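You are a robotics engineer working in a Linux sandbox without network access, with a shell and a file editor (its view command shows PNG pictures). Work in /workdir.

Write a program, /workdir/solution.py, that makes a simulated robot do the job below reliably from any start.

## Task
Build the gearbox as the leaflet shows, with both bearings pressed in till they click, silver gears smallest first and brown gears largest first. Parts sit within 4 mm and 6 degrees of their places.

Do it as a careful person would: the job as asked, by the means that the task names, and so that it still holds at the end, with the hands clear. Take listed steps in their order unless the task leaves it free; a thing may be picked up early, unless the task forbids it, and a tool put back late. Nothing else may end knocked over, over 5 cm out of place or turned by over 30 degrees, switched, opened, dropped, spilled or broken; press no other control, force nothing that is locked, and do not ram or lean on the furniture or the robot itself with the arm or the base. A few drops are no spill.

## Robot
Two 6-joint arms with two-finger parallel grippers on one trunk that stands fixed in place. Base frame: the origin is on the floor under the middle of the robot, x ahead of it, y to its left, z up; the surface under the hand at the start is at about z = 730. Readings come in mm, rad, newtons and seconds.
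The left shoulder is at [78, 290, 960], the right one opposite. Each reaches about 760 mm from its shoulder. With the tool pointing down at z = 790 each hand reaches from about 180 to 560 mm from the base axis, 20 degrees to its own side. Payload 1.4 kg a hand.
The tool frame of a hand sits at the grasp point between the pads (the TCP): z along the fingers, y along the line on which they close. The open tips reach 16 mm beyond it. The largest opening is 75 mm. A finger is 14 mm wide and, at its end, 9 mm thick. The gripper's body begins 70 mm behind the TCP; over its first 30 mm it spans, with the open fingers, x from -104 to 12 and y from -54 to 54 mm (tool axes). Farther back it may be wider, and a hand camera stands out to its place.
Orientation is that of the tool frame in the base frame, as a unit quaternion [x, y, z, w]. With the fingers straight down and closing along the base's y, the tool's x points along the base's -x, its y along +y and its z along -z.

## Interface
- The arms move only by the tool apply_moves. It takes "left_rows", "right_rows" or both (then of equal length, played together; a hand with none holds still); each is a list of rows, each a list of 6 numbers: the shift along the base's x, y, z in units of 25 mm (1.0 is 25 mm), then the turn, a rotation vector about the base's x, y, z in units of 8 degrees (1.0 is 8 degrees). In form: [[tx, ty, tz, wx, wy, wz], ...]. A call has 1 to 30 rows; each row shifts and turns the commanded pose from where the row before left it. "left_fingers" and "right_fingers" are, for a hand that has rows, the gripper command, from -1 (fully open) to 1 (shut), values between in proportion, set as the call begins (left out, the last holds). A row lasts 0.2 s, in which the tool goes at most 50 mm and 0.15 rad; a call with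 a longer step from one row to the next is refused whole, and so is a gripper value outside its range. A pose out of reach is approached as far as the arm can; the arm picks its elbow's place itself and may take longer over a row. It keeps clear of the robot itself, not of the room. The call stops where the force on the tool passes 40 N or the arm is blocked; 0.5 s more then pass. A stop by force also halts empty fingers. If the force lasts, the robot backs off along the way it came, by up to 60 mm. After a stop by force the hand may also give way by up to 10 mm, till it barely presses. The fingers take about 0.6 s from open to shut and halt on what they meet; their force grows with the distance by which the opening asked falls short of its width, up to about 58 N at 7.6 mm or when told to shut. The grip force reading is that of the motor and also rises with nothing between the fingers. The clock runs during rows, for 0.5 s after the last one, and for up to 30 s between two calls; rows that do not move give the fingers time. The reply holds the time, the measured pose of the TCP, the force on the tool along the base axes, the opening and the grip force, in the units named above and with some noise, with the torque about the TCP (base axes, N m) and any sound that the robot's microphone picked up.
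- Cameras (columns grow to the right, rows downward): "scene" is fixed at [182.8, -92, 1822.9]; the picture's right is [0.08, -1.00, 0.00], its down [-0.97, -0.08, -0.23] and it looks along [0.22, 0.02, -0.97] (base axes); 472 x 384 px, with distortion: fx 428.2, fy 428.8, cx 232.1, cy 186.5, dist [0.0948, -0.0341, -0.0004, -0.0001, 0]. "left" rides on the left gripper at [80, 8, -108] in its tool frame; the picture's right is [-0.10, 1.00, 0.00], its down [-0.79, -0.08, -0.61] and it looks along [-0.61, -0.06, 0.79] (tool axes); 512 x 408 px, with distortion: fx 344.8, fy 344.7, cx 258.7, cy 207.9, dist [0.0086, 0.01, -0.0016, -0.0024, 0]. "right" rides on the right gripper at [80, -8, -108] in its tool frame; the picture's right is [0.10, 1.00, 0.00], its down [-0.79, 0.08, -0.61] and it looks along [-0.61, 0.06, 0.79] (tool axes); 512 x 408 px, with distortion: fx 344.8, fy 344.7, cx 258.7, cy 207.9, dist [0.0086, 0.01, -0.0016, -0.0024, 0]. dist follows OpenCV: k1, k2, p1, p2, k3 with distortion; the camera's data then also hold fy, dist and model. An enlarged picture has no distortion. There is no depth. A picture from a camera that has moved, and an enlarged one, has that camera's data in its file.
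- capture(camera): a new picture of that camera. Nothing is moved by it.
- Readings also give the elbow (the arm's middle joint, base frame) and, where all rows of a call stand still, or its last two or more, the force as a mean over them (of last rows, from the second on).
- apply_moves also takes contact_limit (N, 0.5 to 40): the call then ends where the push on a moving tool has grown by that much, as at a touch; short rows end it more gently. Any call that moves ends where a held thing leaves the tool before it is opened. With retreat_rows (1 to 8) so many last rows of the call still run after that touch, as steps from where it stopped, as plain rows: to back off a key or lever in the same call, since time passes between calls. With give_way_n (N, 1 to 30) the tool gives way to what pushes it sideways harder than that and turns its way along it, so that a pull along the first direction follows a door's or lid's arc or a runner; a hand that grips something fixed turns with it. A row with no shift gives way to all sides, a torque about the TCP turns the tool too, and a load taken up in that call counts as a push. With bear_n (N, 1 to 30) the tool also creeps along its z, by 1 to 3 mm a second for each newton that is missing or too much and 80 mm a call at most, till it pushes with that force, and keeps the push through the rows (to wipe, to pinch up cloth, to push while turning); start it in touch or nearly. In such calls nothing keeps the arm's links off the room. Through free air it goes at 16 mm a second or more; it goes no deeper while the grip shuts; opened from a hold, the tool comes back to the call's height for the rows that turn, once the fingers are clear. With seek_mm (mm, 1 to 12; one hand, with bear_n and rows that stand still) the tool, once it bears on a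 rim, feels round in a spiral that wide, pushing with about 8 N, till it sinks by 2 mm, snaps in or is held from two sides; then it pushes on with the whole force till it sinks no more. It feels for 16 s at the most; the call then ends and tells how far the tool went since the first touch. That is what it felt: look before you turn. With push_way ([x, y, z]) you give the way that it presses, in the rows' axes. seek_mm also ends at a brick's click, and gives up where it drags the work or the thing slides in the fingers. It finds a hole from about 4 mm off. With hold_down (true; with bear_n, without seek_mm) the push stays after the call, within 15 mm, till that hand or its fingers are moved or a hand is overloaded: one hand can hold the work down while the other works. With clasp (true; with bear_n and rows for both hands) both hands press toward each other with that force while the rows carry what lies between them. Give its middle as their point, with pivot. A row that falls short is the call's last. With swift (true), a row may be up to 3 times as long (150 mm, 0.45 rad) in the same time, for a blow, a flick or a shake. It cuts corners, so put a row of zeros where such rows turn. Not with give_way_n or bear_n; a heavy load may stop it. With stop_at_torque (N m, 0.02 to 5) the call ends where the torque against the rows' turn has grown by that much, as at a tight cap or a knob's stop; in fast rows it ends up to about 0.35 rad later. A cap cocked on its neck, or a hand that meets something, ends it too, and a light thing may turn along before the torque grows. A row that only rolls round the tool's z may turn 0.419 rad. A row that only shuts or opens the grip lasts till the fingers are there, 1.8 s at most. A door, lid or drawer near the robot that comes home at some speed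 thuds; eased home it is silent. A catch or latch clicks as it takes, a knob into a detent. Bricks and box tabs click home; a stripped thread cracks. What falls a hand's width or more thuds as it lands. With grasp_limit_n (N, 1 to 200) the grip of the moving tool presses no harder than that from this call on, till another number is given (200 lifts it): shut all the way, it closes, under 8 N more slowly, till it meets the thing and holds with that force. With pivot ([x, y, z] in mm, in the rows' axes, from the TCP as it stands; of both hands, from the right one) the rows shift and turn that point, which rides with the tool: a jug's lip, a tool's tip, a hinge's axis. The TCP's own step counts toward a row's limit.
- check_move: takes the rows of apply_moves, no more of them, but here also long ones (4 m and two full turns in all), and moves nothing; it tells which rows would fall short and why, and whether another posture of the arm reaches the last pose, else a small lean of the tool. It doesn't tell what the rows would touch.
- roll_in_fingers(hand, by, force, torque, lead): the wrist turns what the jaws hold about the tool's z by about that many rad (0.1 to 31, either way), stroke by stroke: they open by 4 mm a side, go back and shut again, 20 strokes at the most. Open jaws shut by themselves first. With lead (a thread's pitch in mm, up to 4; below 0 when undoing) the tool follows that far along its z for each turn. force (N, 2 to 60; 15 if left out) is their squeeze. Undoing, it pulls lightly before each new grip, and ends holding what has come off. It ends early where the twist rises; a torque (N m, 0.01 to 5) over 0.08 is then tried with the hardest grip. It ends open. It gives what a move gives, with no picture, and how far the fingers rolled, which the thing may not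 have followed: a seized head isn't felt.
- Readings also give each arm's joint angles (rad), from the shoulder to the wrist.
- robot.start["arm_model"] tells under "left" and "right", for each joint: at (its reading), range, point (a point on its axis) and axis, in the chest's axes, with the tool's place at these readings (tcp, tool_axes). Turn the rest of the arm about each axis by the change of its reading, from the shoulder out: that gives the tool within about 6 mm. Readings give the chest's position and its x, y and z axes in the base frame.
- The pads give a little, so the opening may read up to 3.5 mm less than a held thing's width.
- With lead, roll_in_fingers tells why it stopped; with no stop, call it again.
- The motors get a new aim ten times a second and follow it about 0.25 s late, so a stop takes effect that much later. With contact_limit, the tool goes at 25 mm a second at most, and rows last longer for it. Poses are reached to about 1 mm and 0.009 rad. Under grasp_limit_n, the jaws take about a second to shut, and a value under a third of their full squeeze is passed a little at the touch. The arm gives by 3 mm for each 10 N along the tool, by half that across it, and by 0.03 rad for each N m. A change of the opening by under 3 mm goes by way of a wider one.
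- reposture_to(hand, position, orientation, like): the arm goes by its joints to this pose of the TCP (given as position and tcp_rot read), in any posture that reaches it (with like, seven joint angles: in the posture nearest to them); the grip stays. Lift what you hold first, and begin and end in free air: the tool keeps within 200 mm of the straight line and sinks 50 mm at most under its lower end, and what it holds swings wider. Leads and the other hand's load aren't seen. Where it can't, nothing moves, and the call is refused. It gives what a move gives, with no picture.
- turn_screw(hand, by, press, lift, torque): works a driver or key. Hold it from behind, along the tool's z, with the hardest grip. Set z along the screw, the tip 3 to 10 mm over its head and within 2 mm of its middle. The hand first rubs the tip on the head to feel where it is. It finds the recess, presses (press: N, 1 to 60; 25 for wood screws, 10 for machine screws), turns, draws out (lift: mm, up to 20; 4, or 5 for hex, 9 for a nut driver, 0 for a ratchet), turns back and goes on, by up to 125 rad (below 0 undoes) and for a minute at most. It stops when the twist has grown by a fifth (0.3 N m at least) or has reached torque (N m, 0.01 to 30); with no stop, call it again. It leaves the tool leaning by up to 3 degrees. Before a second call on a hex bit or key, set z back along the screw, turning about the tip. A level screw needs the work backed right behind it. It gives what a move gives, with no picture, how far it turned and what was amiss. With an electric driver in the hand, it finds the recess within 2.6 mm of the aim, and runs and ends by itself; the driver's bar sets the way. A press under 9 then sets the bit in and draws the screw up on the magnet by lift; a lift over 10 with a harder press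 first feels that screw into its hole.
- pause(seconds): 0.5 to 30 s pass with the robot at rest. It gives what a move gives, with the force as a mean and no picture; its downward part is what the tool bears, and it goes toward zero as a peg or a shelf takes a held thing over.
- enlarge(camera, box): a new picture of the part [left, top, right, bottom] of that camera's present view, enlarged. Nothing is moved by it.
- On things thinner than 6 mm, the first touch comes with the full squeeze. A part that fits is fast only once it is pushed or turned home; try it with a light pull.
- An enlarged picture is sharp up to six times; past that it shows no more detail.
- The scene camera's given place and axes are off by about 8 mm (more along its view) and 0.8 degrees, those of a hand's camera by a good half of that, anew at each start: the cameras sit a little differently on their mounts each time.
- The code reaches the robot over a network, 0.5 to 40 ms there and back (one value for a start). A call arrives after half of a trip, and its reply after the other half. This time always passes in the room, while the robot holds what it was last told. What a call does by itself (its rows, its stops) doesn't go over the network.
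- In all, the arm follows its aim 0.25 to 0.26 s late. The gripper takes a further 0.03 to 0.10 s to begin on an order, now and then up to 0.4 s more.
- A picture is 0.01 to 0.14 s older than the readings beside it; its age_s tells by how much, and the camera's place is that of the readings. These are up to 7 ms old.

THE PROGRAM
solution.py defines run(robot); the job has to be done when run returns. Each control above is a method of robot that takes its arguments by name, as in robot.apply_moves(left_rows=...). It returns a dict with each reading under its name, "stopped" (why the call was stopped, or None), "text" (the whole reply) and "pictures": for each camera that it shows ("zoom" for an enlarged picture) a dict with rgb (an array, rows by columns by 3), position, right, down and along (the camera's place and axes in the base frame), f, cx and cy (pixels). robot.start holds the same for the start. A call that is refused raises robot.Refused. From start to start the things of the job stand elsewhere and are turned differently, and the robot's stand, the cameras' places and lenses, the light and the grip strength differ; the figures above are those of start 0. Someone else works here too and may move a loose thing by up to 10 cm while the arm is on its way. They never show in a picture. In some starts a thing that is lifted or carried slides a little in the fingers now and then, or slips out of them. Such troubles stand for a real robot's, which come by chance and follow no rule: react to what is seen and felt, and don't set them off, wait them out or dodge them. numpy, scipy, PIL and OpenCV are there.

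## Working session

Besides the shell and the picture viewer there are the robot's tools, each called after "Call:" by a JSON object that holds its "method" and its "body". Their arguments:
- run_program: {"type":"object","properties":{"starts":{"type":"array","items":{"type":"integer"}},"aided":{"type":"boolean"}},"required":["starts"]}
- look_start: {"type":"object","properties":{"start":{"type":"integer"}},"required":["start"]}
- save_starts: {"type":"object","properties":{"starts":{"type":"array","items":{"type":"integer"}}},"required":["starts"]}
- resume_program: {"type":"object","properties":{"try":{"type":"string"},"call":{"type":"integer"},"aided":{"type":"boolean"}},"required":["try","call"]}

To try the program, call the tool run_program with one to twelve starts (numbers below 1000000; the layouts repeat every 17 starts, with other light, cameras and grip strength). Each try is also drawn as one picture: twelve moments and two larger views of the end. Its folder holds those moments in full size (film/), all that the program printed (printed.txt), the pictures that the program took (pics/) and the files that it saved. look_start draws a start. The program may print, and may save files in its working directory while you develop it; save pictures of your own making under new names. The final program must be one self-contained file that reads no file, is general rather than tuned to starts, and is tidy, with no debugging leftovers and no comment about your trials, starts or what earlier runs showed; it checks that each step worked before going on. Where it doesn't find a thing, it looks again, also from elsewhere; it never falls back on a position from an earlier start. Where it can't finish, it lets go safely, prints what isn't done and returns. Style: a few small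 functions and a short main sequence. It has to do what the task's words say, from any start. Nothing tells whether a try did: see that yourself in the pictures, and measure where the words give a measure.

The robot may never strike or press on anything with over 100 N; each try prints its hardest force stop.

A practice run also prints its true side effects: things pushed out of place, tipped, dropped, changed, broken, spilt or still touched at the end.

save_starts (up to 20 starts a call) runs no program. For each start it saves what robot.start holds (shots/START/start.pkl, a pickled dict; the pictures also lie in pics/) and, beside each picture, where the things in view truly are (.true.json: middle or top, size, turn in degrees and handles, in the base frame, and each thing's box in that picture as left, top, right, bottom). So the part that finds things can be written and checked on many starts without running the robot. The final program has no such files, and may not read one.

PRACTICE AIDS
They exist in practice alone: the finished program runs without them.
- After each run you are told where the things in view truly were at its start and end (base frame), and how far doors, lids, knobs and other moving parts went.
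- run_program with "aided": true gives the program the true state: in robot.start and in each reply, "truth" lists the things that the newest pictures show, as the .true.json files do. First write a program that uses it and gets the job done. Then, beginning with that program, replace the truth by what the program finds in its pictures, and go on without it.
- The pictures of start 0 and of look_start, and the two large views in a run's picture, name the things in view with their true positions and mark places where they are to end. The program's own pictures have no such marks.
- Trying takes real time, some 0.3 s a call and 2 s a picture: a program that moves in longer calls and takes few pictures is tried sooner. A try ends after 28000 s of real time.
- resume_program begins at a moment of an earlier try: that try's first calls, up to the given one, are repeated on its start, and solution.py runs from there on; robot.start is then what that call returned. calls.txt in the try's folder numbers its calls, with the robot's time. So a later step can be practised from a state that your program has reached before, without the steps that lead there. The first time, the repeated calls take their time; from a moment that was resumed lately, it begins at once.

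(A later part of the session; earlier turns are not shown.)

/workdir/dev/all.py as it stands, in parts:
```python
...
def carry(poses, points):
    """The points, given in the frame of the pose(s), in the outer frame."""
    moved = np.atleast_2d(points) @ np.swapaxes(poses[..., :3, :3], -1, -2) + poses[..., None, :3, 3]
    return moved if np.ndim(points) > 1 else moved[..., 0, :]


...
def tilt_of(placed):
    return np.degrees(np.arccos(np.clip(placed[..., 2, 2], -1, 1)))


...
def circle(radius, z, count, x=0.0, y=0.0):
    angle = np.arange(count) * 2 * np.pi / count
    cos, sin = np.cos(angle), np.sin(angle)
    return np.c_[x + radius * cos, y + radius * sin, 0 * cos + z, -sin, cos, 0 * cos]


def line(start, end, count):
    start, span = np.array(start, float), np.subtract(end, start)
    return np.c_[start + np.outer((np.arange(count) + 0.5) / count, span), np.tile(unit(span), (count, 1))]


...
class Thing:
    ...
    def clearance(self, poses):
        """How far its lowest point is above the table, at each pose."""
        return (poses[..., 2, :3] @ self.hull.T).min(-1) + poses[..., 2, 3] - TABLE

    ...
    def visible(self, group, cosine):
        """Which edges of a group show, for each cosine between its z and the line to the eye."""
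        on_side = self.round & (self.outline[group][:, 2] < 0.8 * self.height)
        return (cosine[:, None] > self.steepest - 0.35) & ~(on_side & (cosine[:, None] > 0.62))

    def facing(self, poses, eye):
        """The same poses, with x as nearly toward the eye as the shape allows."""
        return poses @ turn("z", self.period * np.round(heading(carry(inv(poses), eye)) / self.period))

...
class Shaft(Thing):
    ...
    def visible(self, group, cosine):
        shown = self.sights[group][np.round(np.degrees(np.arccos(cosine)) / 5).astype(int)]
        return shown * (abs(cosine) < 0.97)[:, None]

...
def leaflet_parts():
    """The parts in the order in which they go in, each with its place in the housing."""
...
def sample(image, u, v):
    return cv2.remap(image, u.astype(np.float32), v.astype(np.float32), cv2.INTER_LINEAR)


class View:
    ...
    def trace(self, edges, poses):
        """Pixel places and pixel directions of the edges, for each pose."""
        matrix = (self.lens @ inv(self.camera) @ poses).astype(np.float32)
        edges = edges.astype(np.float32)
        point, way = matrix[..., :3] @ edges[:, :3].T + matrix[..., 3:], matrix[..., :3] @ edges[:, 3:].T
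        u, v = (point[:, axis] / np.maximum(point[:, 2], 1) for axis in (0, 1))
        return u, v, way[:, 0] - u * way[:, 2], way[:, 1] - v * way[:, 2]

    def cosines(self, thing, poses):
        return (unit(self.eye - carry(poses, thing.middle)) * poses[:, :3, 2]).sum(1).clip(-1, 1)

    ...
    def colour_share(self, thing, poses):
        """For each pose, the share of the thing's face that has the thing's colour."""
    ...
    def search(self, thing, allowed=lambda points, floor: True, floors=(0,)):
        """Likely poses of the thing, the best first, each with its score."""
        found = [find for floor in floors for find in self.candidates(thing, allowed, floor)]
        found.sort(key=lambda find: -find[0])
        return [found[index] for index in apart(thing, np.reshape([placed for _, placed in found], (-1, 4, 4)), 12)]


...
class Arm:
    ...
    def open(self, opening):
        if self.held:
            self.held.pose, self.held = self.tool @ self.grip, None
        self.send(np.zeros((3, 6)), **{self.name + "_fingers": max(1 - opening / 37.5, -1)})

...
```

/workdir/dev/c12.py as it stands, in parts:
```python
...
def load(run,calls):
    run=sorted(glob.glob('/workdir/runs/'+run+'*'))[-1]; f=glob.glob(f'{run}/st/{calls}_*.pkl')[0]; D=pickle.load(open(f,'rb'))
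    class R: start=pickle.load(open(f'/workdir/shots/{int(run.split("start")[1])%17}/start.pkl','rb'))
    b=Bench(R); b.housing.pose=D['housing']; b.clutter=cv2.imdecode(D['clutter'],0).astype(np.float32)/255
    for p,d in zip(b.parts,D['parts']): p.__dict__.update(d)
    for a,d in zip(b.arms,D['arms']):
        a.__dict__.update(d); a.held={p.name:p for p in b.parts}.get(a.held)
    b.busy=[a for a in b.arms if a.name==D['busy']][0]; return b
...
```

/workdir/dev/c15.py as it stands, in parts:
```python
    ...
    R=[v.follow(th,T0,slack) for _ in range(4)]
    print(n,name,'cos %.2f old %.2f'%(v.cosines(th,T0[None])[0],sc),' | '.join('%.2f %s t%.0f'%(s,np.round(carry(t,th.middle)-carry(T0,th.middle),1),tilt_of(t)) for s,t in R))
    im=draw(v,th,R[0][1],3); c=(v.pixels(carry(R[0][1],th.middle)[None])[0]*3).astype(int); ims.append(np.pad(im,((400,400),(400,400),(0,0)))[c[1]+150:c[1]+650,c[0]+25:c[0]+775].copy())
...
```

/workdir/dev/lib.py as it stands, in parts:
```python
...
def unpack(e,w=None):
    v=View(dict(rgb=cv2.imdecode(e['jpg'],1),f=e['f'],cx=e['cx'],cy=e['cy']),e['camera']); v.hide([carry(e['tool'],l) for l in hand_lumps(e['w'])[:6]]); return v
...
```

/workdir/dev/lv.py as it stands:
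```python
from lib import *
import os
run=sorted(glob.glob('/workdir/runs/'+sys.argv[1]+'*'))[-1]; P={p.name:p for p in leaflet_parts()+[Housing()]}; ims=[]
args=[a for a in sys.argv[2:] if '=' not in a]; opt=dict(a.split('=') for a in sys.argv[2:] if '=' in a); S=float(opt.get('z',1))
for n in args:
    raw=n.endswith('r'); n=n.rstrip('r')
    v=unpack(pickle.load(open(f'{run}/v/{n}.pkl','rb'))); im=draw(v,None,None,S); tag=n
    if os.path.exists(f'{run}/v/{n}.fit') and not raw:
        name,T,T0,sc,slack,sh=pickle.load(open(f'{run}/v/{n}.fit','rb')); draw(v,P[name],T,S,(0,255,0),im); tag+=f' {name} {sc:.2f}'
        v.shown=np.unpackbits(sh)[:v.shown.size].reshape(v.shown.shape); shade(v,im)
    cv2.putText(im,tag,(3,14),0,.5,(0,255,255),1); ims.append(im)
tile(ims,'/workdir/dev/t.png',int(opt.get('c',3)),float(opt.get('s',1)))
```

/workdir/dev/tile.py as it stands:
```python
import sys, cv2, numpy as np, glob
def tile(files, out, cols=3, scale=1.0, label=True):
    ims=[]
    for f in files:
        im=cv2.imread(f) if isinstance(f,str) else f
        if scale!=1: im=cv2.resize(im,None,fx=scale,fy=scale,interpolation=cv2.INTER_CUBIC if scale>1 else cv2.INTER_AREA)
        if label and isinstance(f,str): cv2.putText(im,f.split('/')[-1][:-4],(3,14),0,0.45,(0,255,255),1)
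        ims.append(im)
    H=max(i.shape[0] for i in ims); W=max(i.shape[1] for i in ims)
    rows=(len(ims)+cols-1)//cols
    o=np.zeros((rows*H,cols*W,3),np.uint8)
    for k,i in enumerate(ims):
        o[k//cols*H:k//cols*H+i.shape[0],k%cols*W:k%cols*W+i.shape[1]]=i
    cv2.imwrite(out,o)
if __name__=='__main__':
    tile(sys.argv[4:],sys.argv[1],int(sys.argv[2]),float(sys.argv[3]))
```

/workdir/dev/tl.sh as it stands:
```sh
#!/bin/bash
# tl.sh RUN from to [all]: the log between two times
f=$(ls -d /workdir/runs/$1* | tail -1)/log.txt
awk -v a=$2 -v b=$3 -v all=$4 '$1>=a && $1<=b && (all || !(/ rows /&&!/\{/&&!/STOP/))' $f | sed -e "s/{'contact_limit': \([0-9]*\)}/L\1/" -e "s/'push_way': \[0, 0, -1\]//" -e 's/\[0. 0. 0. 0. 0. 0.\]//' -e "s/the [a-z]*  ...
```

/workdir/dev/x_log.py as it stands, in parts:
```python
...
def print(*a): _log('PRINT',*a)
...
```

View /workdir/dev/t.png

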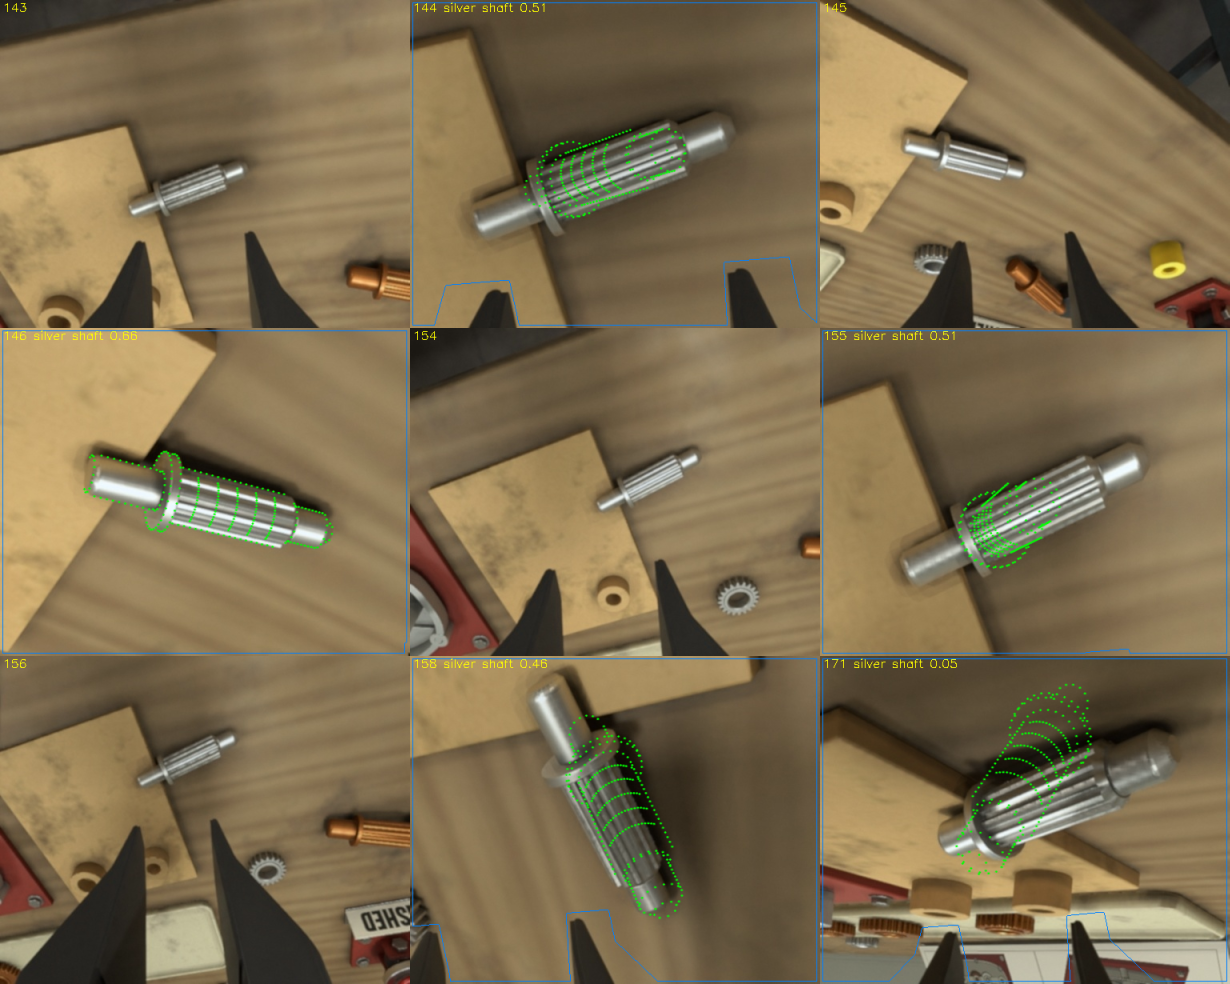

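```bash
cd /workdir/dev; ./tl.sh 042_start128 420 900 all | grep -E "see#.*shaft|find#|PRINT|==|plan|hold|fingers 1" | cut -c1-150; du -sh ../runs; ls ../runs | cut -c1-3 | uniq -c | tail -22; df -h /workdir | tail -1
```

```text
 420.0 see#95 silver shaft 0.39 c1.0 [375.2 -50.1 807.4] d [-2.5 -5.2 1.9] tilt 9.5
 420.0 hold silver shaft [-5.4 -1. 33.4] slant 3.2 side 4.2 w 15.2
 432.6 == make_fast silver shaft calls 242
 432.6 == inspect silver shaft calls 242
 432.6 see#101 silver shaft 0.28 c0.8 [375.3 -30.8 781.6] d [-0.2 4.1 5.7] tilt 9.7
 432.6 see#102 silver shaft 0.26 c0.9 [374.3 -31.9 780. ] d [-1.3 3. 4.1] tilt 7.4
 438.3 see#104 silver shaft 0.27 c0.8 [364.4 -22.1 803.6] d [-11.1 12.8 27.7] tilt 14.7
 438.3 see#105 silver shaft 0.25 c0.8 [370.9 -25.1 789.6] d [-4.6 9.7 13.7] tilt 5.4
 442.9 see#107 silver shaft 0.27 c0.8 [367.8 -35.1 797.3] d [-7.8 -0.3 21.4] tilt 12.1
 442.9 see#108 silver shaft 0.40 c1.0 [364.8 -8.5 766.2] d [-10.8 26.4 -9.7] tilt 1.6
 449.4 see#110 silver shaft 0.29 c0.9 [372.7 -25.6 791.1] d [-2.8 9.3 15.2] tilt 18.4
 449.4 see#111 silver shaft 0.23 c1.0 [358. -13.1 788. ] d [-17.6 21.7 12.1] tilt 1.1
 449.4 PRINT Trying again: the silver shaft is not where it should be.
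 455.5 see#113 silver shaft 0.40 c1.0 [372.2 -8.5 753.8] d [-3.3 25.8 -28.2] tilt 12.7
 455.5 == survey
 469.8 find#114 silver shaft 0.56 [359. 1. 756.] t74 | 0.48 [356. -13. 770.] t41 | 0.44 [360. -28. 805.] t142
 469.8 see#115 silver shaft 0.64 c1.0 [359.1 0.5 756.9] d [-0.3 -0.4 1.2] tilt 74.0
 477.8 find#116 silver shaft 0.56 [354. 1. 763.] t65 | 0.51 [372. -80. 765.] t52 | 0.47 [600. -254. 757.] t76
 477.8 == pick silver shaft calls 275
 477.8 plan silver shaft cost 25.4 left slant -51 off 0 pitch 32 head -19 skew 0 play 7 at [354. 0.7 763.1]
 493.2 see#118 silver shaft 0.62 c1.0 [358. 1.4 758.9] d [4. 0.7 -4.2] tilt 72.3
 493.2 plan silver shaft cost 45.5 left slant -51 off 0 pitch 28 head -12 skew 0 play 7 at [358. 1.4 758.9]
 509.0 see#120 silver shaft 0.65 c1.0 [357.2 1.1 758.1] d [-0.8 -0.4 -0.8] tilt 73.6
 511.2 see#121 silver shaft 0.63 c1.0 [356.4 0.8 756.5] d [-0.7 -0.3 -1.6] tilt 73.5
 514.0 see#122 silver shaft 0.65 c1.0 [354. -0.5 757.6] d [-2.4 -1.3 1.1] tilt 72.4
 516.4 see#123 silver shaft 0.60 c1.0 [353.3 -0.1 757.2] d [-0.7 0.5 -0.5] tilt 72.4
 518.5 see#124 silver shaft 0.59 c1.0 [353.6 0.5 759. ] d [0.2 0.5 1.8] tilt 73.0
 520.5 l rows 5 fingers 1 -> [342.4 -3.6 769.1] F [-0.9 3.8 2.5] w 15.0 s0.00 
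 526.5 PRINT Trying again: the silver shaft is not where it should be.
 526.5 == survey
 531.0 find#125 silver shaft 0.53 [355. -21. 795.] t145 | 0.52 [355. 9. 759.] t67 | 0.43 [306. -65. 770.] t17
 531.0 see#126 silver shaft 0.45 c0.8 [352.8 -18.9 799.8] d [-2.4 1.8 5.3] tilt 142.6
 539.5 find#127 silver shaft 0.57 [347. -71. 785.] t56 | 0.57 [327. -63. 799.] t54 | 0.53 [355. 5. 761.] t68
 539.5 see#128 silver shaft 0.44 c0.9 [340.7 -67.2 789.8] d [-6.3 3.5 4.9] tilt 58.3
 539.5 see#129 silver shaft 0.45 c1.0 [325.9 -62.7 800. ] d [-0.7 -0.1 0.5] tilt 54.3
 551.9 find#130 silver shaft 0.46 [363. -37. 791.] t113 | 0.45 [313. -48. 743.] t34 | 0.44 [424. -57. 782.] t72
 551.9 see#131 silver shaft 0.35 c1.0 [316.2 -38. 751.5] d [3.3 9.8 8.1] tilt 34.9
 551.9 see#132 silver shaft 0.32 c0.9 [422.6 -50.2 785.5] d [-1. 6.3 3.3] tilt 73.2
 551.9 see#133 silver shaft 0.23 c0.0 [431.2 -152.8 725.4] d [2.2 -10.1 -7.3] tilt 75.1
 551.9 see#134 silver shaft 0.05 c0.0 [298. -132.8 717.8] d [-3. 1.2 0.3] tilt 71.9
 551.9 see#135 silver shaft 0.27 c0.0 [305.3 -210.4 696.1] d [-12. -57.8 -36.2] tilt 71.4
 561.8 find#136 silver shaft 0.61 [365. -38. 763.] t118 | 0.54 [361. -33. 767.] t118 | 0.50 [452. -160. 760.] t75
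 561.8 see#137 silver shaft 0.45 c0.7 [365.1 -37.9 763.2] d [0. 0. 0.] tilt 118.4
 568.2 find#138 silver shaft 0.59 [334. -9. 823.] t47 | 0.59 [344. -12. 810.] t138 | 0.59 [349. -24. 792.] t132
 568.2 see#139 silver shaft 0.44 c0.9 [333.3 -6.5 825.7] d [-0.7 3. 3. ] tilt 44.7
 568.2 see#140 silver shaft 0.45 c0.8 [347.7 -15.4 801.2] d [3.5 -3. -8.3] tilt 138.2
 568.2 see#141 silver shaft 0.44 c0.8 [346.3 -18.1 800.5] d [-2.3 6.3 8.9] tilt 134.6
 568.2 see#142 silver shaft 0.43 c0.9 [344.4 -16.4 803.7] d [-3.9 5.3 8.8] tilt 134.1
 568.2 see#143 silver shaft 0.37 c1.0 [305.7 -76.9 753.2] d [2.5 -10.7 -12.4] tilt 53.9
 568.2 see#144 silver shaft 0.42 c1.0 [304.1 -59.4 761.4] d [0.3 -1.7 -1.1] tilt 23.0
 568.2 see#145 silver shaft 0.37 c1.0 [299.9 -62.4 781.2] d [4. -16.1 -13.8] tilt 55.3
 576.0 find#146 silver shaft 0.55 [369. -21. 782.] t30 | 0.45 [379. -26. 792.] t128 | 0.44 [417. -66. 805.] t60
 576.0 see#147 silver shaft 0.39 c0.8 [369.3 -17.2 794.7] d [0.4 4.2 12.3] tilt 29.9
 576.0 see#148 silver shaft 0.33 c1.0 [415.9 -64.3 806.8] d [-1.1 1.3 1.6] tilt 59.5
 576.0 == pick silver shaft calls 336
 576.0 plan silver shaft cost 525.1 right slant 40 off 0 pitch 79 head -87 skew 0 play 14 at [365.1 -37.9 763.2]
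 594.7 see#150 silver shaft 0.17 c1.0 [367.9 -30.9 733.1] d [2.8 7. -30.1] tilt 120.0
 594.7 PRINT Trying again: the silver shaft is not where it should be.
 599.8 see#152 silver shaft 0.28 c1.0 [367.7 -25.3 814.2] d [-7.7 9. 32.2] tilt 9.4
 599.8 == survey
 602.4 find#153 silver shaft 0.52 [360. 13. 746.] t93 | 0.49 [355. 8. 760.] t69 | 0.47 [346. -63. 827.] t171
 602.4 see#154 silver shaft 0.48 c1.0 [361. 16.4 740.1] d [0.9 3.3 -6.1] tilt 92.9
 611.7 find#155 silver shaft 0.55 [632. -272. 741.] t73 | 0.55 [597. -250. 757.] t72 | 0.54 [348. -67. 785.] t51
 611.7 see#156 silver shaft 0.37 c1.0 [658.9 -287.1 730. ] d [27.3 -15. -11.5] tilt 74.3
 611.7 see#157 silver shaft 0.44 c1.0 [582.5 -239.8 762.5] d [-14.4 10.5 5.6] tilt 72.1
 611.7 see#158 silver shaft 0.41 c0.9 [351.4 -67.9 781. ] d [3.4 -0.8 -4. ] tilt 54.0
 611.7 see#159 silver shaft 0.40 c0.9 [355.1 -71.5 777.6] d [-1.8 -0.6 1.8] tilt 52.3
 611.7 see#160 silver shaft 0.38 c1.0 [375.9 -78.5 758.1] d [6.7 -0.5 -7.8] tilt 51.4
 611.7 see#161 silver shaft 0.38 c1.0 [365.6 -73.8 772.3] d [-12.3 2.8 10.9] tilt 52.1
 611.7 see#162 silver shaft 0.45 c0.7 [352.8 -21.3 781.6] d [2.1 0.3 -1.5] tilt 128.1
 611.7 see#163 silver shaft 0.37 c1.0 [583.8 -224.2 762.8] d [0. 0. 0.] tilt 72.2
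 624.0 find#164 silver shaft 0.63 [367. -54. 785.] t120 | 0.54 [346. 73. 733.] t68 | 0.53 [372. -73. 801.] t46
 624.0 see#165 silver shaft 0.51 c0.8 [366.5 -53.6 785.3] d [0. 0. 0.] tilt 120.0
 631.7 find#166 silver shaft 0.53 [370. -42. 766.] t57 | 0.49 [360. -64. 786.] t122 | 0.48 [369. -60. 778.] t123
 631.7 see#167 silver shaft 0.38 c0.7 [372.3 -39.1 763.4] d [2.6 3.1 -2.8] tilt 56.9
 631.7 see#168 silver shaft 0.35 c1.0 [440.2 64.7 772. ] d [-23.1 -25.3 14.7] tilt 74.4
 631.7 see#169 silver shaft 0.27 c1.0 [518. 150. 735.8] d [-3.4 -2.6 0.2] tilt 75.4
 631.7 == pick silver shaft calls 373
 631.7 plan silver shaft cost 38.7 left slant -110 off 0 pitch 10 head -76 skew 0 play 14 at [366.5 -53.6 785.3]
 649.5 see#171 silver shaft 0.14 c1.0 [350.5 -31. 779. ] d [-16. 22.6 -6.3] tilt 122.9
 649.5 PRINT Trying again: the silver shaft is not where it should be.
 653.6 see#173 silver shaft 0.35 c1.0 [390.1 -20.1 690.6] d [14.7 14.2 -91.4] tilt 6.5
 653.6 == survey
 667.7 find#174 silver shaft 0.45 [361. 8. 753.] t87 | 0.44 [306. -50. 798.] t9 | 0.43 [358. -30. 801.] t41
 667.7 see#175 silver shaft 0.50 c1.0 [358.9 6.5 756.1] d [-1.7 -1.7 3.4] tilt 85.3
 676.4 find#176 silver shaft 0.58 [357. 8. 759.] t67 | 0.55 [360. 8. 758.] t63 | 0.53 [348. -24. 788.] t128
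 676.4 see#177 silver shaft 0.68 c1.0 [359. 7.7 759.3] d [1.8 -0.6 -0.2] tilt 69.5
 687.3 find#178 silver shaft 0.62 [365. -56. 785.] t121 | 0.55 [368. -84. 808.] t47 | 0.55 [372. -45. 778.] t48
 687.3 see#179 silver shaft 0.56 c0.8 [365.1 -56.3 784.6] d [0. 0. 0.] tilt 121.2
 687.3 see#180 silver shaft 0.52 c0.9 [368.4 -81.1 805.6] d [0.6 2.6 -2.2] tilt 47.4
 687.3 see#181 silver shaft 0.48 c0.8 [371.3 -47.1 780.1] d [-0.2 -2.4 1.7] tilt 48.7
 695.7 find#182 silver shaft 0.57 [608. 8. 755.] t72 | 0.52 [579. -9. 769.] t76 | 0.52 [369. -60. 776.] t122
 695.7 see#183 silver shaft 0.46 c1.0 [555.1 -17. 775.6] d [-52.9 -24.7 20.8] tilt 71.5
 710.0 find#184 silver shaft 0.53 [339. -12. 815.] t42 | 0.52 [343. -6. 818.] t41 | 0.47 [362. -30. 778.] t40
 710.0 see#185 silver shaft 0.39 c0.9 [341.1 -19.4 804.6] d [2.3 -7.3 -10.5] tilt 44.4
 710.0 == pick silver shaft calls 409
 710.0 plan silver shaft cost 521.2 right slant 15 off 0 pitch 72 head 17 skew 0 play 14 at [346.6 31.3 749.5]
 729.5 see#187 silver shaft 0.25 c1.0 [359.3 13.4 736.3] d [12.7 -17.9 -13.2] tilt 78.6
 729.5 PRINT Trying again: the silver shaft is not where it should be.
 729.5 == survey
 742.6 find#188 silver shaft 0.52 [355. 7. 759.] t69 | 0.47 [438. -66. 737.] t125 | 0.42 [302. -8. 795.] t46
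 742.6 see#189 silver shaft 0.61 c1.0 [354.8 7.1 760.1] d [0.2 0.5 0.9] tilt 69.4
 751.7 find#190 silver shaft 0.60 [332. -16. 800.] t129 | 0.58 [333. -62. 796.] t52 | 0.58 [356. 7. 760.] t68
 751.7 see#191 silver shaft 0.50 c0.6 [332.3 -16.4 800.1] d [0. 0. 0.] tilt 128.7
 751.7 see#192 silver shaft 0.42 c1.0 [330.7 -59.8 798.8] d [-2.6 1.8 3. ] tilt 49.4
 751.7 see#193 silver shaft 0.63 c1.0 [353.7 6.9 761.8] d [-1.9 -0.1 1.9] tilt 68.4
 764.8 find#194 silver shaft 0.57 [357. -74. 766.] t112 | 0.53 [358. -57. 775.] t113 | 0.51 [361. -40. 763.] t109
 764.8 see#195 silver shaft 0.52 c0.7 [358.2 -68.1 766.1] d [1. 6.1 0.4] tilt 112.4
 764.8 see#196 silver shaft 0.46 c0.9 [357.9 -51.5 777.7] d [-0.4 5.8 3. ] tilt 110.8
 764.8 see#197 silver shaft 0.34 c1.0 [358.9 -57.5 750.7] d [-2.5 -17.2 -11.9] tilt 110.2
 774.0 find#198 silver shaft 0.59 [423. -93. 774.] t77 | 0.58 [416. -84. 779.] t75 | 0.44 [462. -144. 751.] t95
 774.0 see#199 silver shaft 0.46 c1.0 [412.9 -84.9 779.8] d [-10. 8. 6.1] tilt 76.4
 774.0 see#200 silver shaft 0.44 c1.0 [411.5 -83.7 780.7] d [-4.6 0.3 1.6] tilt 76.8
 781.0 find#201 silver shaft 0.54 [353. -25. 790.] t139 | 0.51 [356. -24. 787.] t40 | 0.51 [348. -26. 789.] t134
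 781.0 see#202 silver shaft 0.42 c0.7 [353.3 -24.2 791.7] d [0.2 0.4 1.7] tilt 140.0
 781.0 see#203 silver shaft 0.39 c0.8 [356.4 -23.9 787.3] d [0. 0. 0.] tilt 39.5
 781.0 see#204 silver shaft 0.46 c0.8 [348.3 -19.1 795. ] d [0.4 7.2 6.2] tilt 139.7
 787.3 find#205 silver shaft 0.50 [369. -20. 789.] t26 | 0.46 [356. 7. 757.] t68 | 0.45 [425. -120. 752.] t54
 787.3 see#206 silver shaft 0.42 c0.8 [366.5 -8.5 811.2] d [-2.5 11.3 22.5] tilt 28.0
 787.3 == pick silver shaft calls 451
 787.3 plan silver shaft cost 47.3 left slant -51 off 0 pitch 28 head -33 skew 0 play 7 at [356.4 7.4 756.6]
 795.8 see#208 silver shaft 0.59 c1.0 [356.4 6.9 759.3] d [0. -0.5 2.6] tilt 69.3
 795.8 plan silver shaft cost 46.1 left slant -51 off 0 pitch 30 head -34 skew 0 play 7 at [356.4 6.9 759.3]
 811.6 see#210 silver shaft 0.68 c1.0 [354.4 5.9 760.5] d [-2. -1. 1.2] tilt 69.3
 813.7 see#211 silver shaft 0.61 c1.0 [352.5 5.2 762. ] d [-1.9 -0.7 1.5] tilt 68.3
 815.6 see#212 silver shaft 0.61 c1.0 [352.4 6.7 761.3] d [-0.1 1.5 -0.7] tilt 68.2
 818.6 see#213 silver shaft 0.61 c1.0 [351.8 5. 760.4] d [-0.7 -1.7 -0.9] tilt 68.2
 820.7 see#214 silver shaft 0.61 c1.0 [352. 6. 761.] d [0.2 0.9 0.7] tilt 68.2
 822.6 see#215 silver shaft 0.63 c1.0 [355.5 5.7 760.1] d [3.5 -0.3 -1. ] tilt 70.8
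 823.6 see#216 silver shaft 0.66 c1.0 [357.6 7.7 759.3] d [2.1 2. -0.8] tilt 71.3
 824.6 see#217 silver shaft 0.63 c1.0 [356.5 8.1 760.1] d [-1.1 0.4 0.8] tilt 71.1
 826.6 l rows 5 fingers 1 -> [342.1 8.7 772.1] F [-4.6 2.2 10.1] w 15.2 s0.00 
 831.4 == deliver left silver shaft calls 479
 831.4 hold silver shaft [-2.6 0. 14.5] slant -54.8 side 0.0 w 15.2
 831.4 == set_down left calls 479
 872.7 == pick silver shaft calls 495
 872.7 plan silver shaft cost 2.4 left slant 15 off 0 pitch 13 head -36 skew 0 play 14 at [297.5 285.2 771.2]
 882.6 see#218 silver shaft 0.63 c1.0 [298. 283.2 767.2] d [0.5 -1.9 -4. ] tilt 0.8
 882.6 plan silver shaft cost 1.6 left slant 20 off 0 pitch 20 head 52 skew 0 play 14 at [298. 283.2 767.2]
 898.5 see#220 silver shaft 0.72 c1.0 [298.7 282.4 766.4] d [0.6 -0.8 -0.8] tilt 0.9
4.4G	../runs
      2 021
      4 022
      2 023
      4 024
      2 025
      1 026
      1 027
      4 028
      4 029
      1 030
     11 031
      1 032
     11 033
      1 034
      2 035
      2 036
      2 037
     12 038
     12 039
      6 040
     12 041
     12 042
/dev/vda        252G  6.0G   76G   8% /
```

```bash
cd /workdir/dev; cat > d1.py <<'E'
from lib import *
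import os,re
D=[]
for run in sorted(glob.glob('/workdir/runs/03[1-9]_*')+glob.glob('/workdir/runs/04*_*')):
    if not os.path.exists(run+'/log.txt'): continue
    ctx='start'; fits=[]; last={}
    for l in open(run+'/log.txt'):
        w=l.split()
        if len(w)>2 and w[1]=='==': ctx=w[2]
        m=re.search(r'see#(\d+) (\w+ shaft)',l)
        if m: last[int(m[1])]=(float(w[0]),ctx)
    for n,(t,ctx) in last.items():
        f=f'{run}/v/{n}.fit'
        if not os.path.exists(f): continue
        name,T,T0,sc,slack,sh=pickle.load(open(f,'rb'))
        if 'shaft' not in name: continue
        e=pickle.load(open(f'{run}/v/{n}.pkl','rb'))
        held=ctx in('deliver','place')
        fits.append(dict(run=run,n=n,t=t,ctx=ctx,name=name,T=T,T0=T0,sc=sc,eye=e['camera'][:3,3],held=held,mid=carry(T,(0,0,39))))
    for a in fits:
        a['support']=sum(b is not a and b['name']==a['name'] and norm(a['eye']-b['eye'])>30 and norm(a['mid']-b['mid'])<9 and a['T'][:3,2]@b['T'][:3,2]>.985 and b['sc']>.5 for b in fits)
    D+=fits
pickle.dump(D,open('shaftfits.pkl','wb'))
import collections
print(len(D),collections.Counter((d['ctx'],d['support']>0) for d in D))
E
python3 d1.py
```

```text
2461 Counter({('pick', np.True_): 1260, ('survey', np.False_): 380, ('deliver', np.False_): 221, ('survey', np.True_): 166, ('pick', np.False_): 156, ('inspect', np.False_): 136, ('place', np.False_): 130, ('inspect', np.True_): 10, ('place', np.True_): 2})
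```

```bash
cd /workdir/dev; cat > d2.py <<'E'
from lib import *
from multiprocessing import Pool
D=pickle.load(open('shaftfits.pkl','rb')); P={p.name:p for p in leaflet_parts()}
def share(v,edges,T,vis=None,level=2):
    u,w,du,dv=v.trace(edges,T[None]); vis=np.ones(len(edges)) if vis is None else vis
    f=sample(v.levels[level],u,w)*vis[None,:,None]
    m=(f[...,0]*(dv*dv-du*du)-f[...,1]*2*du*dv)/(du*du+dv*dv+1e-9)
    return m[0],f[0,:,2]
def load(d):
    v=unpack(pickle.load(open(f"{d['run']}/v/{d['n']}.pkl",'rb')))
    sh=pickle.load(open(f"{d['run']}/v/{d['n']}.fit",'rb'))[5]
    v.shown=np.unpackbits(sh)[:v.shown.size].reshape(v.shown.shape).astype(np.float32)
    field=v.field*v.shown[...,None]
    v.levels=[np.dstack([cv2.GaussianBlur(field[...,:2],(0,0),b),v.shown]) for b in (3.,1.5,.3)]
    return v
def feats(d):
    v=load(d); th=P[d['name']]; T=th.facing(d['T'],v.eye); c=v.cosines(th,T[None]); F=dict(cos=c[0],clear=th.clearance(T),tilt=tilt_of(T),col=v.colour_share(th,T[None])[0],dist=norm(v.eye-d['mid']))
    F['raw']=[share(v,e,T,th.visible(g,c)[0])+(th.visible(g,c)[0],) for g,e in enumerate(th.outline)]
    F['g']=[m.sum()/max(s.sum(),.75*vis.sum()+1e-3) for m,s,vis in F['raw']]
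    r=th.radius; j=th.profile[1,1]
    def avg(e):
        m,s=share(v,e,T); return m.sum()/max(s.sum(),1)
    # lines along the axis just outside the outline
    F['out']=[avg(np.vstack([line((0,s*(rad+o),lo),(0,s*(rad+o),hi),12) for s in(1,-1) for o in (1.5,2.5,3.5)])) for rad,lo,hi in((j,2,16),(r,30,61),(5.6,66,76))]
    F['beyond']=[avg(np.vstack([line((0,y,lo),(0,y,hi),6) for y in np.linspace(-6,6,9)])) for lo,hi in((-14,-4),(82,92))]
    F['inner']=[avg(np.vstack([line((rad*np.cos(a),rad*np.sin(a),lo),(rad*np.cos(a),rad*np.sin(a),hi),6) for a in np.radians(np.linspace(-50,50,11))])) for rad,lo,hi in((j,3,16),(5.6,66,74))]
    return F
if __name__=='__main__':
    with Pool(2) as p: R=p.map(feats,D,chunksize=20)
    for d,f in zip(D,R): d.update(f)
    pickle.dump(D,open('shaftfeats.pkl','wb'))
E
time python3 d2.py; cat > d3.py <<'E'
from lib import *
D=pickle.load(open('shaftfeats.pkl','rb'))
import matplotlib
E
python3 d3.py
```

```text
real	2m11.557s
user	3m39.598s
sys	0m38.987s
Traceback (most recent call last):
  File "/workdir/dev/d3.py", line 3, in <module>
    import matplotlib
ModuleNotFoundError: No module named 'matplotlib'
```

```bash
cd /workdir/dev; cat > d3.py <<'E'
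from lib import *
D=pickle.load(open('shaftfeats.pkl','rb'))
def plot(pairs,sets,f='t.png'):
    ims=[]
    for nx,fx,rx,ny,fy,ry in pairs:
        im=np.full((400,420,3),255,np.uint8)
        for k in np.linspace(0,1,11): cv2.line(im,(int(20+k*380),0),(int(20+k*380),380),(225,)*3); cv2.line(im,(20,int(380-k*380)),(400,int(380-k*380)),(225,)*3)
        for S,c in sets:
            for d in S: cv2.circle(im,(int(20+380*np.clip((fx(d)-rx[0])/(rx[1]-rx[0]),0,1)),int(380-380*np.clip((fy(d)-ry[0])/(ry[1]-ry[0]),0,1))),2,c,-1)
        cv2.putText(im,f'x {nx} {rx}  y {ny} {ry}',(3,395),0,.42,(0,0,0),1); ims.append(im)
    tile(ims,f,3,1)
true=[d for d in D if d['support']>0 and d['sc']>.3]; false=[d for d in D if d['support']==0 and d['ctx']=='survey' and d['sc']>.3]
held=[d for d in D if d['ctx'] in('deliver','place','inspect') and d['sc']>.3]
if __name__=='__main__':
  plot([('cos',lambda d:d['cos'],(-1,1),'score',lambda d:d['sc'],(0,1)),
      ('cos',lambda d:d['cos'],(-1,1),'rings',lambda d:d['g'][0],(0,1)),
      ('rings',lambda d:d['g'][0],(0,1),'flanks',lambda d:d['g'][1],(0,1)),
      ('rings',lambda d:d['g'][0],(0,1),'ribs',lambda d:d['g'][2],(0,1)),
      ('out',lambda d:np.mean(d['out']),(-.2,.8),'beyond',lambda d:np.max(d['beyond']),(-.2,.8)),
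      ('clear',lambda d:d['clear'],(-50,50),'tilt',lambda d:d['tilt'],(0,180))],[(true,(0,170,0)),(held,(200,100,0)),(false,(0,0,255))])
E
python3 d3.py
```

```text
(no output)
```

View /workdir/dev/t.png

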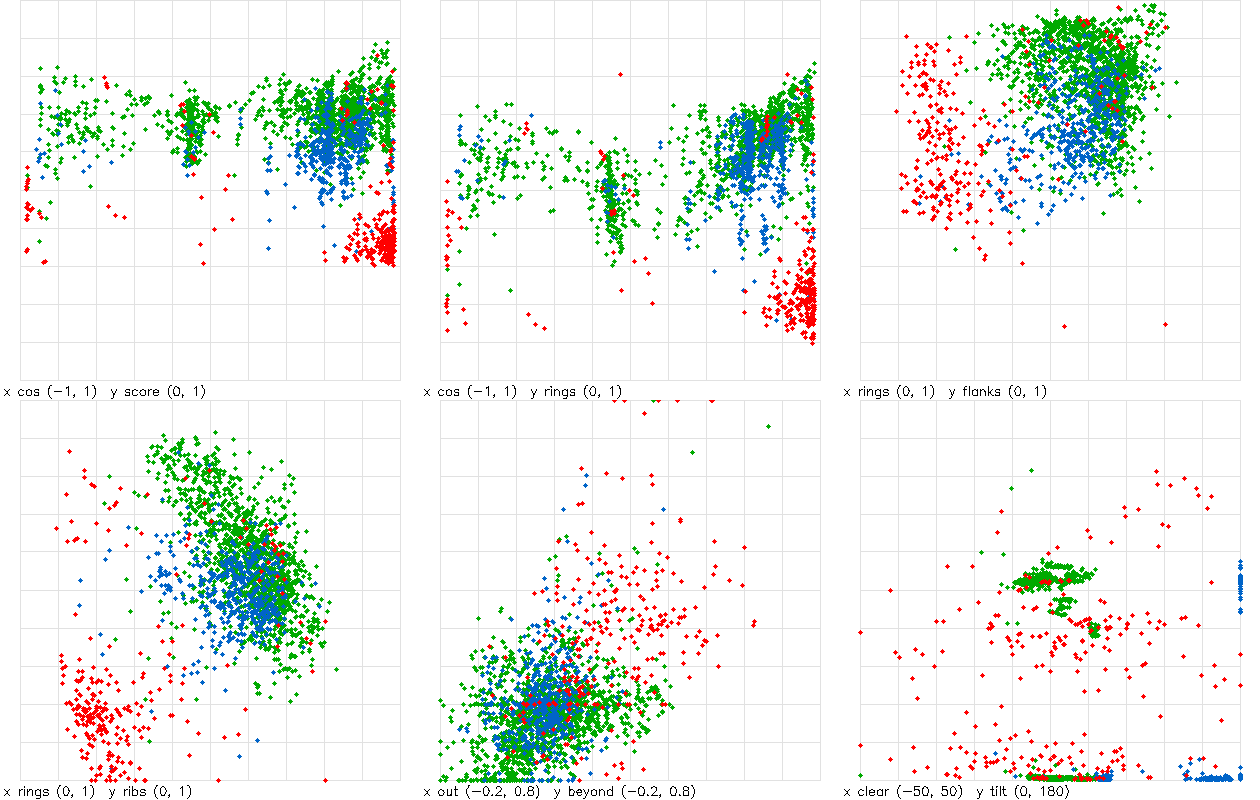

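```bash
cd /workdir/dev; cat > d4.py <<'E'
from d3 import *
def old(d):
    g=np.maximum([d['g'][0],d['g'][1],d['g'][2]+.3*d['cos']**6],.01); return np.prod(g)**(1/3)
for nm,fn in [('old',old),('cap.25',lambda d:min(old(d),d['g'][0]+.25*(1-d['cos']**2))),
   ('cap.3-.03',lambda d:min(old(d),d['g'][0]-.03+.3*(1-d['cos']**2))),
   ('cap1.3',lambda d:min(old(d),1.3*d['g'][0]-.15+.3*(1-d['cos']**2))),
   ('cap1.5',lambda d:min(old(d),1.5*d['g'][0]-.2+.3*(1-d['cos']**2)))]:
    print(nm,end=' ')
    for S,n in((true,'true'),(held,'held'),(false,'false')):
        s=np.array([fn(d) for d in S]); print(n,len(s),[(s>t).sum() for t in(.3,.43,.5,.63)].__repr__().replace('np.int64',''),'drop %.3f'%np.mean([old(d)-fn(d) for d in S]),end=' | ')
    print()
fn=lambda d:min(old(d),1.3*d['g'][0]-.15+.3*(1-d['cos']**2))
print('true/held that drop under .43')
for d in true+held:
    if fn(d)<.43 and old(d)-fn(d)>.04: print(d['run'][-12:],d['n'],d['ctx'],'%.2f -> %.2f'%(old(d),fn(d)),'cos %.2f'%d['cos'],np.array(d['g']),'tilt %.0f clear %.0f'%(d['tilt'],d['clear']))
print('false above .43')
for d in false:
    if fn(d)>.36 and (fn(d)<.55): print(d['run'][-12:],d['n'],d['ctx'],'%.2f -> %.2f'%(old(d),fn(d)),'cos %.2f'%d['cos'],np.array(d['g']),'tilt %.0f clear %.0f'%(d['tilt'],d['clear']))
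E
python3 d4.py
```

```text
old true 1409 [(1409), (1405), (1396), (1095)] drop 0.000 | held 488 [(488), (480), (448), (94)] drop 0.000 | false 265 [(231), (78), (57), (33)] drop 0.000 | 
cap.25 true 1409 [(1407), (1399), (1385), (1063)] drop 0.005 | held 488 [(483), (476), (441), (90)] drop 0.005 | false 265 [(101), (52), (41), (33)] drop 0.077 | 
cap.3-.03 true 1409 [(1405), (1398), (1383), (1061)] drop 0.006 | held 488 [(483), (474), (440), (90)] drop 0.006 | false 265 [(88), (50), (41), (33)] drop 0.093 | 
cap1.3 true 1409 [(1404), (1398), (1383), (1076)] drop 0.004 | held 488 [(482), (475), (441), (92)] drop 0.006 | false 265 [(73), (50), (41), (33)] drop 0.133 | 
cap1.5 true 1409 [(1404), (1399), (1388), (1088)] drop 0.002 | held 488 [(482), (476), (443), (94)] drop 0.004 | false 265 [(77), (51), (42), (33)] drop 0.138 | 
true/held that drop under .43
/033_start34 19 survey 0.42 -> 0.31 cos 0.97 [0.34 0.63 0.1 ] tilt 7 clear 1
/038_start54 86 pick 0.56 -> 0.34 cos -0.63 [0.24 0.9  0.8 ] tilt 108 clear -18
/039_start65 115 pick 0.44 -> 0.35 cos -0.90 [0.34 0.52 0.32] tilt 86 clear 5
/039_start67 34 survey 0.53 -> 0.42 cos 0.95 [0.41 0.58 0.4 ] tilt 5 clear 7
/039_start69 104 survey 0.52 -> 0.25 cos -0.96 [0.29 0.73 0.44] tilt 138 clear -10
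/039_start69 106 pick 0.51 -> 0.16 cos -0.96 [0.22 0.62 0.73] tilt 147 clear -5
/040_start65 112 pick 0.36 -> 0.23 cos -0.90 [0.25 0.34 0.37] tilt 86 clear 5
042_start110 311 pick 0.55 -> 0.25 cos 0.94 [0.28 0.81 0.53] tilt 2 clear -184
042_start110 320 pick 0.60 -> 0.29 cos 0.93 [0.31 0.82 0.66] tilt 2 clear -181
/038_start58 98 inspect 0.46 -> 0.35 cos 0.60 [0.24 0.68 0.6 ] tilt 0 clear 13
/040_start56 159 inspect 0.46 -> 0.37 cos 0.97 [0.39 0.45 0.3 ] tilt 4 clear 16
/040_start63 88 place 0.48 -> 0.36 cos 0.97 [0.37 0.45 0.42] tilt 3 clear 40
/040_start63 95 place 0.56 -> 0.39 cos 0.93 [0.39 0.64 0.5 ] tilt 4 clear 36
/040_start63 105 inspect 0.32 -> 0.20 cos 0.93 [0.24 0.59 0.03] tilt 2 clear -9
/040_start65 137 place 0.47 -> 0.43 cos 0.96 [0.43 0.47 0.28] tilt 6 clear 34
042_start128 86 deliver 0.34 -> 0.18 cos 0.77 [0.16 0.47 0.46] tilt 6 clear 101
042_start128 88 place 0.41 -> 0.25 cos 0.79 [0.22 0.48 0.58] tilt 3 clear 35
042_start128 95 place 0.38 -> 0.14 cos 0.85 [0.16 0.53 0.52] tilt 9 clear 39
042_start128 108 inspect 0.39 -> 0.17 cos 0.94 [0.22 0.51 0.33] tilt 2 clear -2
042_start128 113 inspect 0.40 -> 0.15 cos 0.96 [0.21 0.47 0.38] tilt 13 clear -14
false above .43
/031_start32 26 survey 0.55 -> 0.55 cos 0.97 [0.59 0.65 0.19] tilt 2 clear 3
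/038_start61 31 survey 0.54 -> 0.45 cos 0.88 [0.41 0.55 0.54] tilt 11 clear 1
/038_start63 53 survey 0.49 -> 0.41 cos 0.12 [0.2  0.88 0.67] tilt 83 clear 0
/039_start57 40 survey 0.61 -> 0.45 cos 0.91 [0.43 0.92 0.41] tilt 7 clear -6
/039_start67 22 survey 0.43 -> 0.40 cos 0.94 [0.39 0.39 0.33] tilt 15 clear 18
/040_start45 21 survey 0.54 -> 0.51 cos 0.10 [0.28 0.91 0.62] tilt 82 clear -7
/040_start62 143 survey 0.52 -> 0.37 cos -0.96 [0.38 0.72 0.29] tilt 129 clear 20
/040_start65 42 survey 0.54 -> 0.54 cos -0.09 [0.34 0.62 0.75] tilt 78 clear -14
042_start128 139 survey 0.44 -> 0.42 cos 0.91 [0.4  0.49 0.26] tilt 45 clear 65
042_start128 140 survey 0.45 -> 0.45 cos -0.93 [0.44 0.59 0.15] tilt 138 clear 38
042_start128 141 survey 0.44 -> 0.44 cos -0.90 [0.42 0.53 0.21] tilt 135 clear 39
042_start128 142 survey 0.43 -> 0.43 cos -0.89 [0.4  0.61 0.17] tilt 134 clear 43
042_start128 154 survey 0.47 -> 0.46 cos -0.05 [0.24 0.63 0.71] tilt 93 clear -0
042_start128 175 survey 0.50 -> 0.50 cos 0.08 [0.32 0.59 0.65] tilt 85 clear 13
042_start128 179 survey 0.56 -> 0.39 cos -0.96 [0.4  0.71 0.37] tilt 121 clear 30
042_start128 181 survey 0.48 -> 0.36 cos 0.96 [0.38 0.48 0.36] tilt 49 clear 21
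042_start128 191 survey 0.50 -> 0.48 cos -0.97 [0.47 0.73 0.12] tilt 129 clear 41
042_start128 192 survey 0.42 -> 0.38 cos 0.97 [0.39 0.46 0.17] tilt 49 clear 40
042_start128 195 survey 0.51 -> 0.44 cos -0.96 [0.43 0.59 0.29] tilt 112 clear 16
042_start128 203 survey 0.39 -> 0.39 cos 0.93 [0.43 0.31 0.25] tilt 40 clear 24
042_start128 204 survey 0.46 -> 0.46 cos -0.95 [0.45 0.73 0.06] tilt 140 clear 32
042_start128 206 survey 0.42 -> 0.39 cos 0.96 [0.4  0.36 0.28] tilt 28 clear 45
```

```bash
cd /workdir/dev; ./tl.sh 042_start128 370 434 all | cut -c1-170; python3 lv.py 042_start128 85 86 88 95 101 115 c=3 s=0.8
```

```text
 372.6 l rows 9 [0.6 0.5 -38.2 0. 0. 0. ] L14 -> [278.3 226. 785.8] F [0.3 -0.7 1.3] w 30.4 s0.00 
 372.6 see#85 silver shaft 0.68 c1.0 [279.7 225.6 767.9] d [-1.6 2. 0.8] tilt 0.6
 375.4 l rows 5 fingers 1 -> [278.7 226.2 786. ] F [1.9 -0.6 0.8] w 15.2 s0.00 
 379.6 l rows 18 [-2.1 0.7 114.5 -0. 0. 0. ] -> [278.8 227.1 898.6] F [-0.4 -0.9 -2. ] w 15.2 s0.00 
 380.4 l rows 1 [-0.1 0.2 1. 0. 0. -0. ] -> [278.8 227.1 899. ] F [0.2 0. -2.6] w 15.2 s0.00 
 380.4 == deliver left silver shaft calls 212
 380.4 see#86 silver shaft 0.34 c1.0 [287.6 213.9 869. ] d [7.4 -10.5 -12.8] tilt 6.1
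 380.4 hold silver shaft [-7.5 -0.3 27.4] slant 9.4 side -2.5 w 15.2
 380.4 == place left silver shaft calls 213
 387.2 l rows 19 [102.7 -246.2 13.9 6.1 2.6 -42.6] -> [388.6 -16.6 914.3] F [-3.1 4.7 -1.9] w 15.2 s0.32 
 387.2 see#87 housing 0.83 c1.0 [376.8 -55.7 749.2] d [1.4 0.2 -0.8] tilt 0.6
 387.2 err [8.4 6. 99.3] tilt 1.0
 393.1 l rows 19 [-9.2 -6.9 -71.1 0.6 -0.8 -1. ] L14 -> [376.1 -21.1 844.9] F [-0.8 1.8 0.4] w 15.2 s0.00 
 393.1 see#88 silver shaft 0.42 c1.0 [373.9 -25. 803.5] d [1.1 5.6 -8. ] tilt 2.6
 393.1 hold silver shaft [-0.9 0.6 34.4] slant 11.0 side -0.7 w 15.2
 393.1 see#89 housing 0.78 c1.0 [374.7 -55.7 750.5] d [-0.7 0.2 0.5] tilt 0.5
 393.1 err [-2.9 9.9 21. ] tilt 2.7
 395.7 l rows 7 [0.4 -6.6 2.8 -2.2 -1.5 4.3] L14 -> [377. -27.1 846.6] F [2.2 -0.5 -0.1] w 15.2 s0.00 
 395.7 see#90 housing 0.78 c1.0 [375.9 -55.9 751. ] d [0.4 0. 1. ] tilt 0.2
 395.7 err [1.1 1.3 23.4] tilt 0.4
 398.5 l rows 6 [-1.4 -0.7 0.6 -0.4 -0.1 0.5] L14 -> [375.5 -28.8 847.2] F [-3.4 2.7 -0.1] w 15.2 s0.00 
 398.5 see#91 housing 0.79 c1.0 [375.6 -55.2 748.5] d [0.1 0.7 -1.5] tilt 0.1
 398.5 err [1.1 -1.2 24.9] tilt 0.2
 400.6 l rows 6 [-0.9 1.2 -0.9 0. 0.2 0. ] L14 -> [374.7 -29.5 847.4] F [0.8 -0.4 0.6] w 15.2 s0.00 
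 400.6 see#92 housing 0.79 c1.0 [375.2 -56.5 750.1] d [-0.2 -0.6 0.1] tilt 0.1
 400.6 err [0.1 -0.5 24.5] tilt 0.2
 400.6 steer off 0.52
 402.5 l rows 7 [0. 0. -30.5 -0. 0. -0. ] L13 -> [375.7 -28.9 838. ] F [-2.4 1.7 -1. ] w 15.2 s0.00 STOP force
 402.5 see#93 housing 0.78 c1.0 [377.6 -56.5 750.5] d [2.2 -0.6 0.5] tilt 0.1
 402.5 err [0.8 -1.3 14.6] tilt 0.3
 418.1 l rows 10 {'bear_n': 15, , 'seek_mm': 6} -> [376.7 -40.6 834. ] F [1.3 -3.1 9.7] w 15.2 s0.00 went: [1.7, -13.8, -2.8]
 418.1 see#94 housing 0.79 c1.0 [375. -53.5 748.8] d [-0.4 2.4 -1.2] tilt 0.2
 418.1 err [1.8 -16.4 11.7] tilt 0.8
 420.0 l rows 5 [-0.2 0.2 20.4 0. 0. 0. ] -> [377.5 -38. 846.2] F [-0.1 -1.1 -2.8] w 15.2 s0.00 
 420.0 see#95 silver shaft 0.39 c1.0 [375.2 -50.1 807.4] d [-2.5 -5.2 1.9] tilt 9.5
 420.0 hold silver shaft [-5.4 -1. 33.4] slant 3.2 side 4.2 w 15.2
 420.0 see#96 housing 0.78 c1.0 [376.4 -55.9 753.1] d [0.9 0. 3.1] tilt 0.2
 420.0 err [-5.2 -20.7 23. ] tilt 9.4
 423.2 l rows 11 [-1.1 10.6 2.9 6.4 -6.9 -15.5] L14 -> [376.3 -26.7 848.9] F [1.7 -2.4 0.7] w 15.2 s0.00 
 423.2 see#97 housing 0.77 c1.0 [374.1 -57.7 748.7] d [-1.4 -1.8 -1.3] tilt 0.4
 423.2 err [0.8 2.7 27.8] tilt 1.1
 426.0 l rows 6 [-1.6 -4. -3.7 0.9 -0.6 0.1] L14 -> [375.4 -26.5 846.7] F [0. 0.4 -0.2] w 15.2 s0.00 
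 426.0 see#98 housing 0.76 c1.0 [375.5 -56.3 748.4] d [0. -0.4 -1.6] tilt 0.2
 426.0 err [0.5 -0.5 25.2] tilt 0.6
 426.0 steer off 0.76
 428.2 l rows 7 [0. 0. -31.2 0. 0. 0. ] L13 -> [375.7 -28. 816.4] F [-0.8 1.3 0.3] w 15.2 s0.00 
 428.2 see#99 housing 0.74 c1.0 [374.2 -55. 750. ] d [-1.3 0.9 -0. ] tilt 0.0
 428.2 err [0.4 -0.6 -6.1] tilt 0.6
 429.8 l rows 3 fingers 0.34 -> [376.7 -27.9 817.6] F [-0.7 1.2 0.7] w 24.1 s0.00 
 431.8 l rows 7 [-0.4 0.5 42.5 -0. 0. 0. ] -> [378.8 -29.9 854.1] F [-0.8 -0.1 -1.7] w 24.1 s0.00 
 432.6 l rows 1 [0.1 0.3 6.8 -0.1 0.1 0. ] -> [378.4 -28.4 858.6] F [-0.4 -0.8 -1.2] w 24.1 s0.00 
 432.6 == make_fast silver shaft calls 242
 432.6 == inspect silver shaft calls 242
 432.6 see#100 housing 0.74 c1.0 [376.9 -55.6 751.8] d [1.5 0.3 1.8] tilt 0.1
 432.6 see#101 silver shaft 0.28 c0.8 [375.3 -30.8 781.6] d [-0.2 4.1 5.7] tilt 9.7
 432.6 see#102 silver shaft 0.26 c0.9 [374.3 -31.9 780. ] d [-1.3 3. 4.1] tilt 7.4
```

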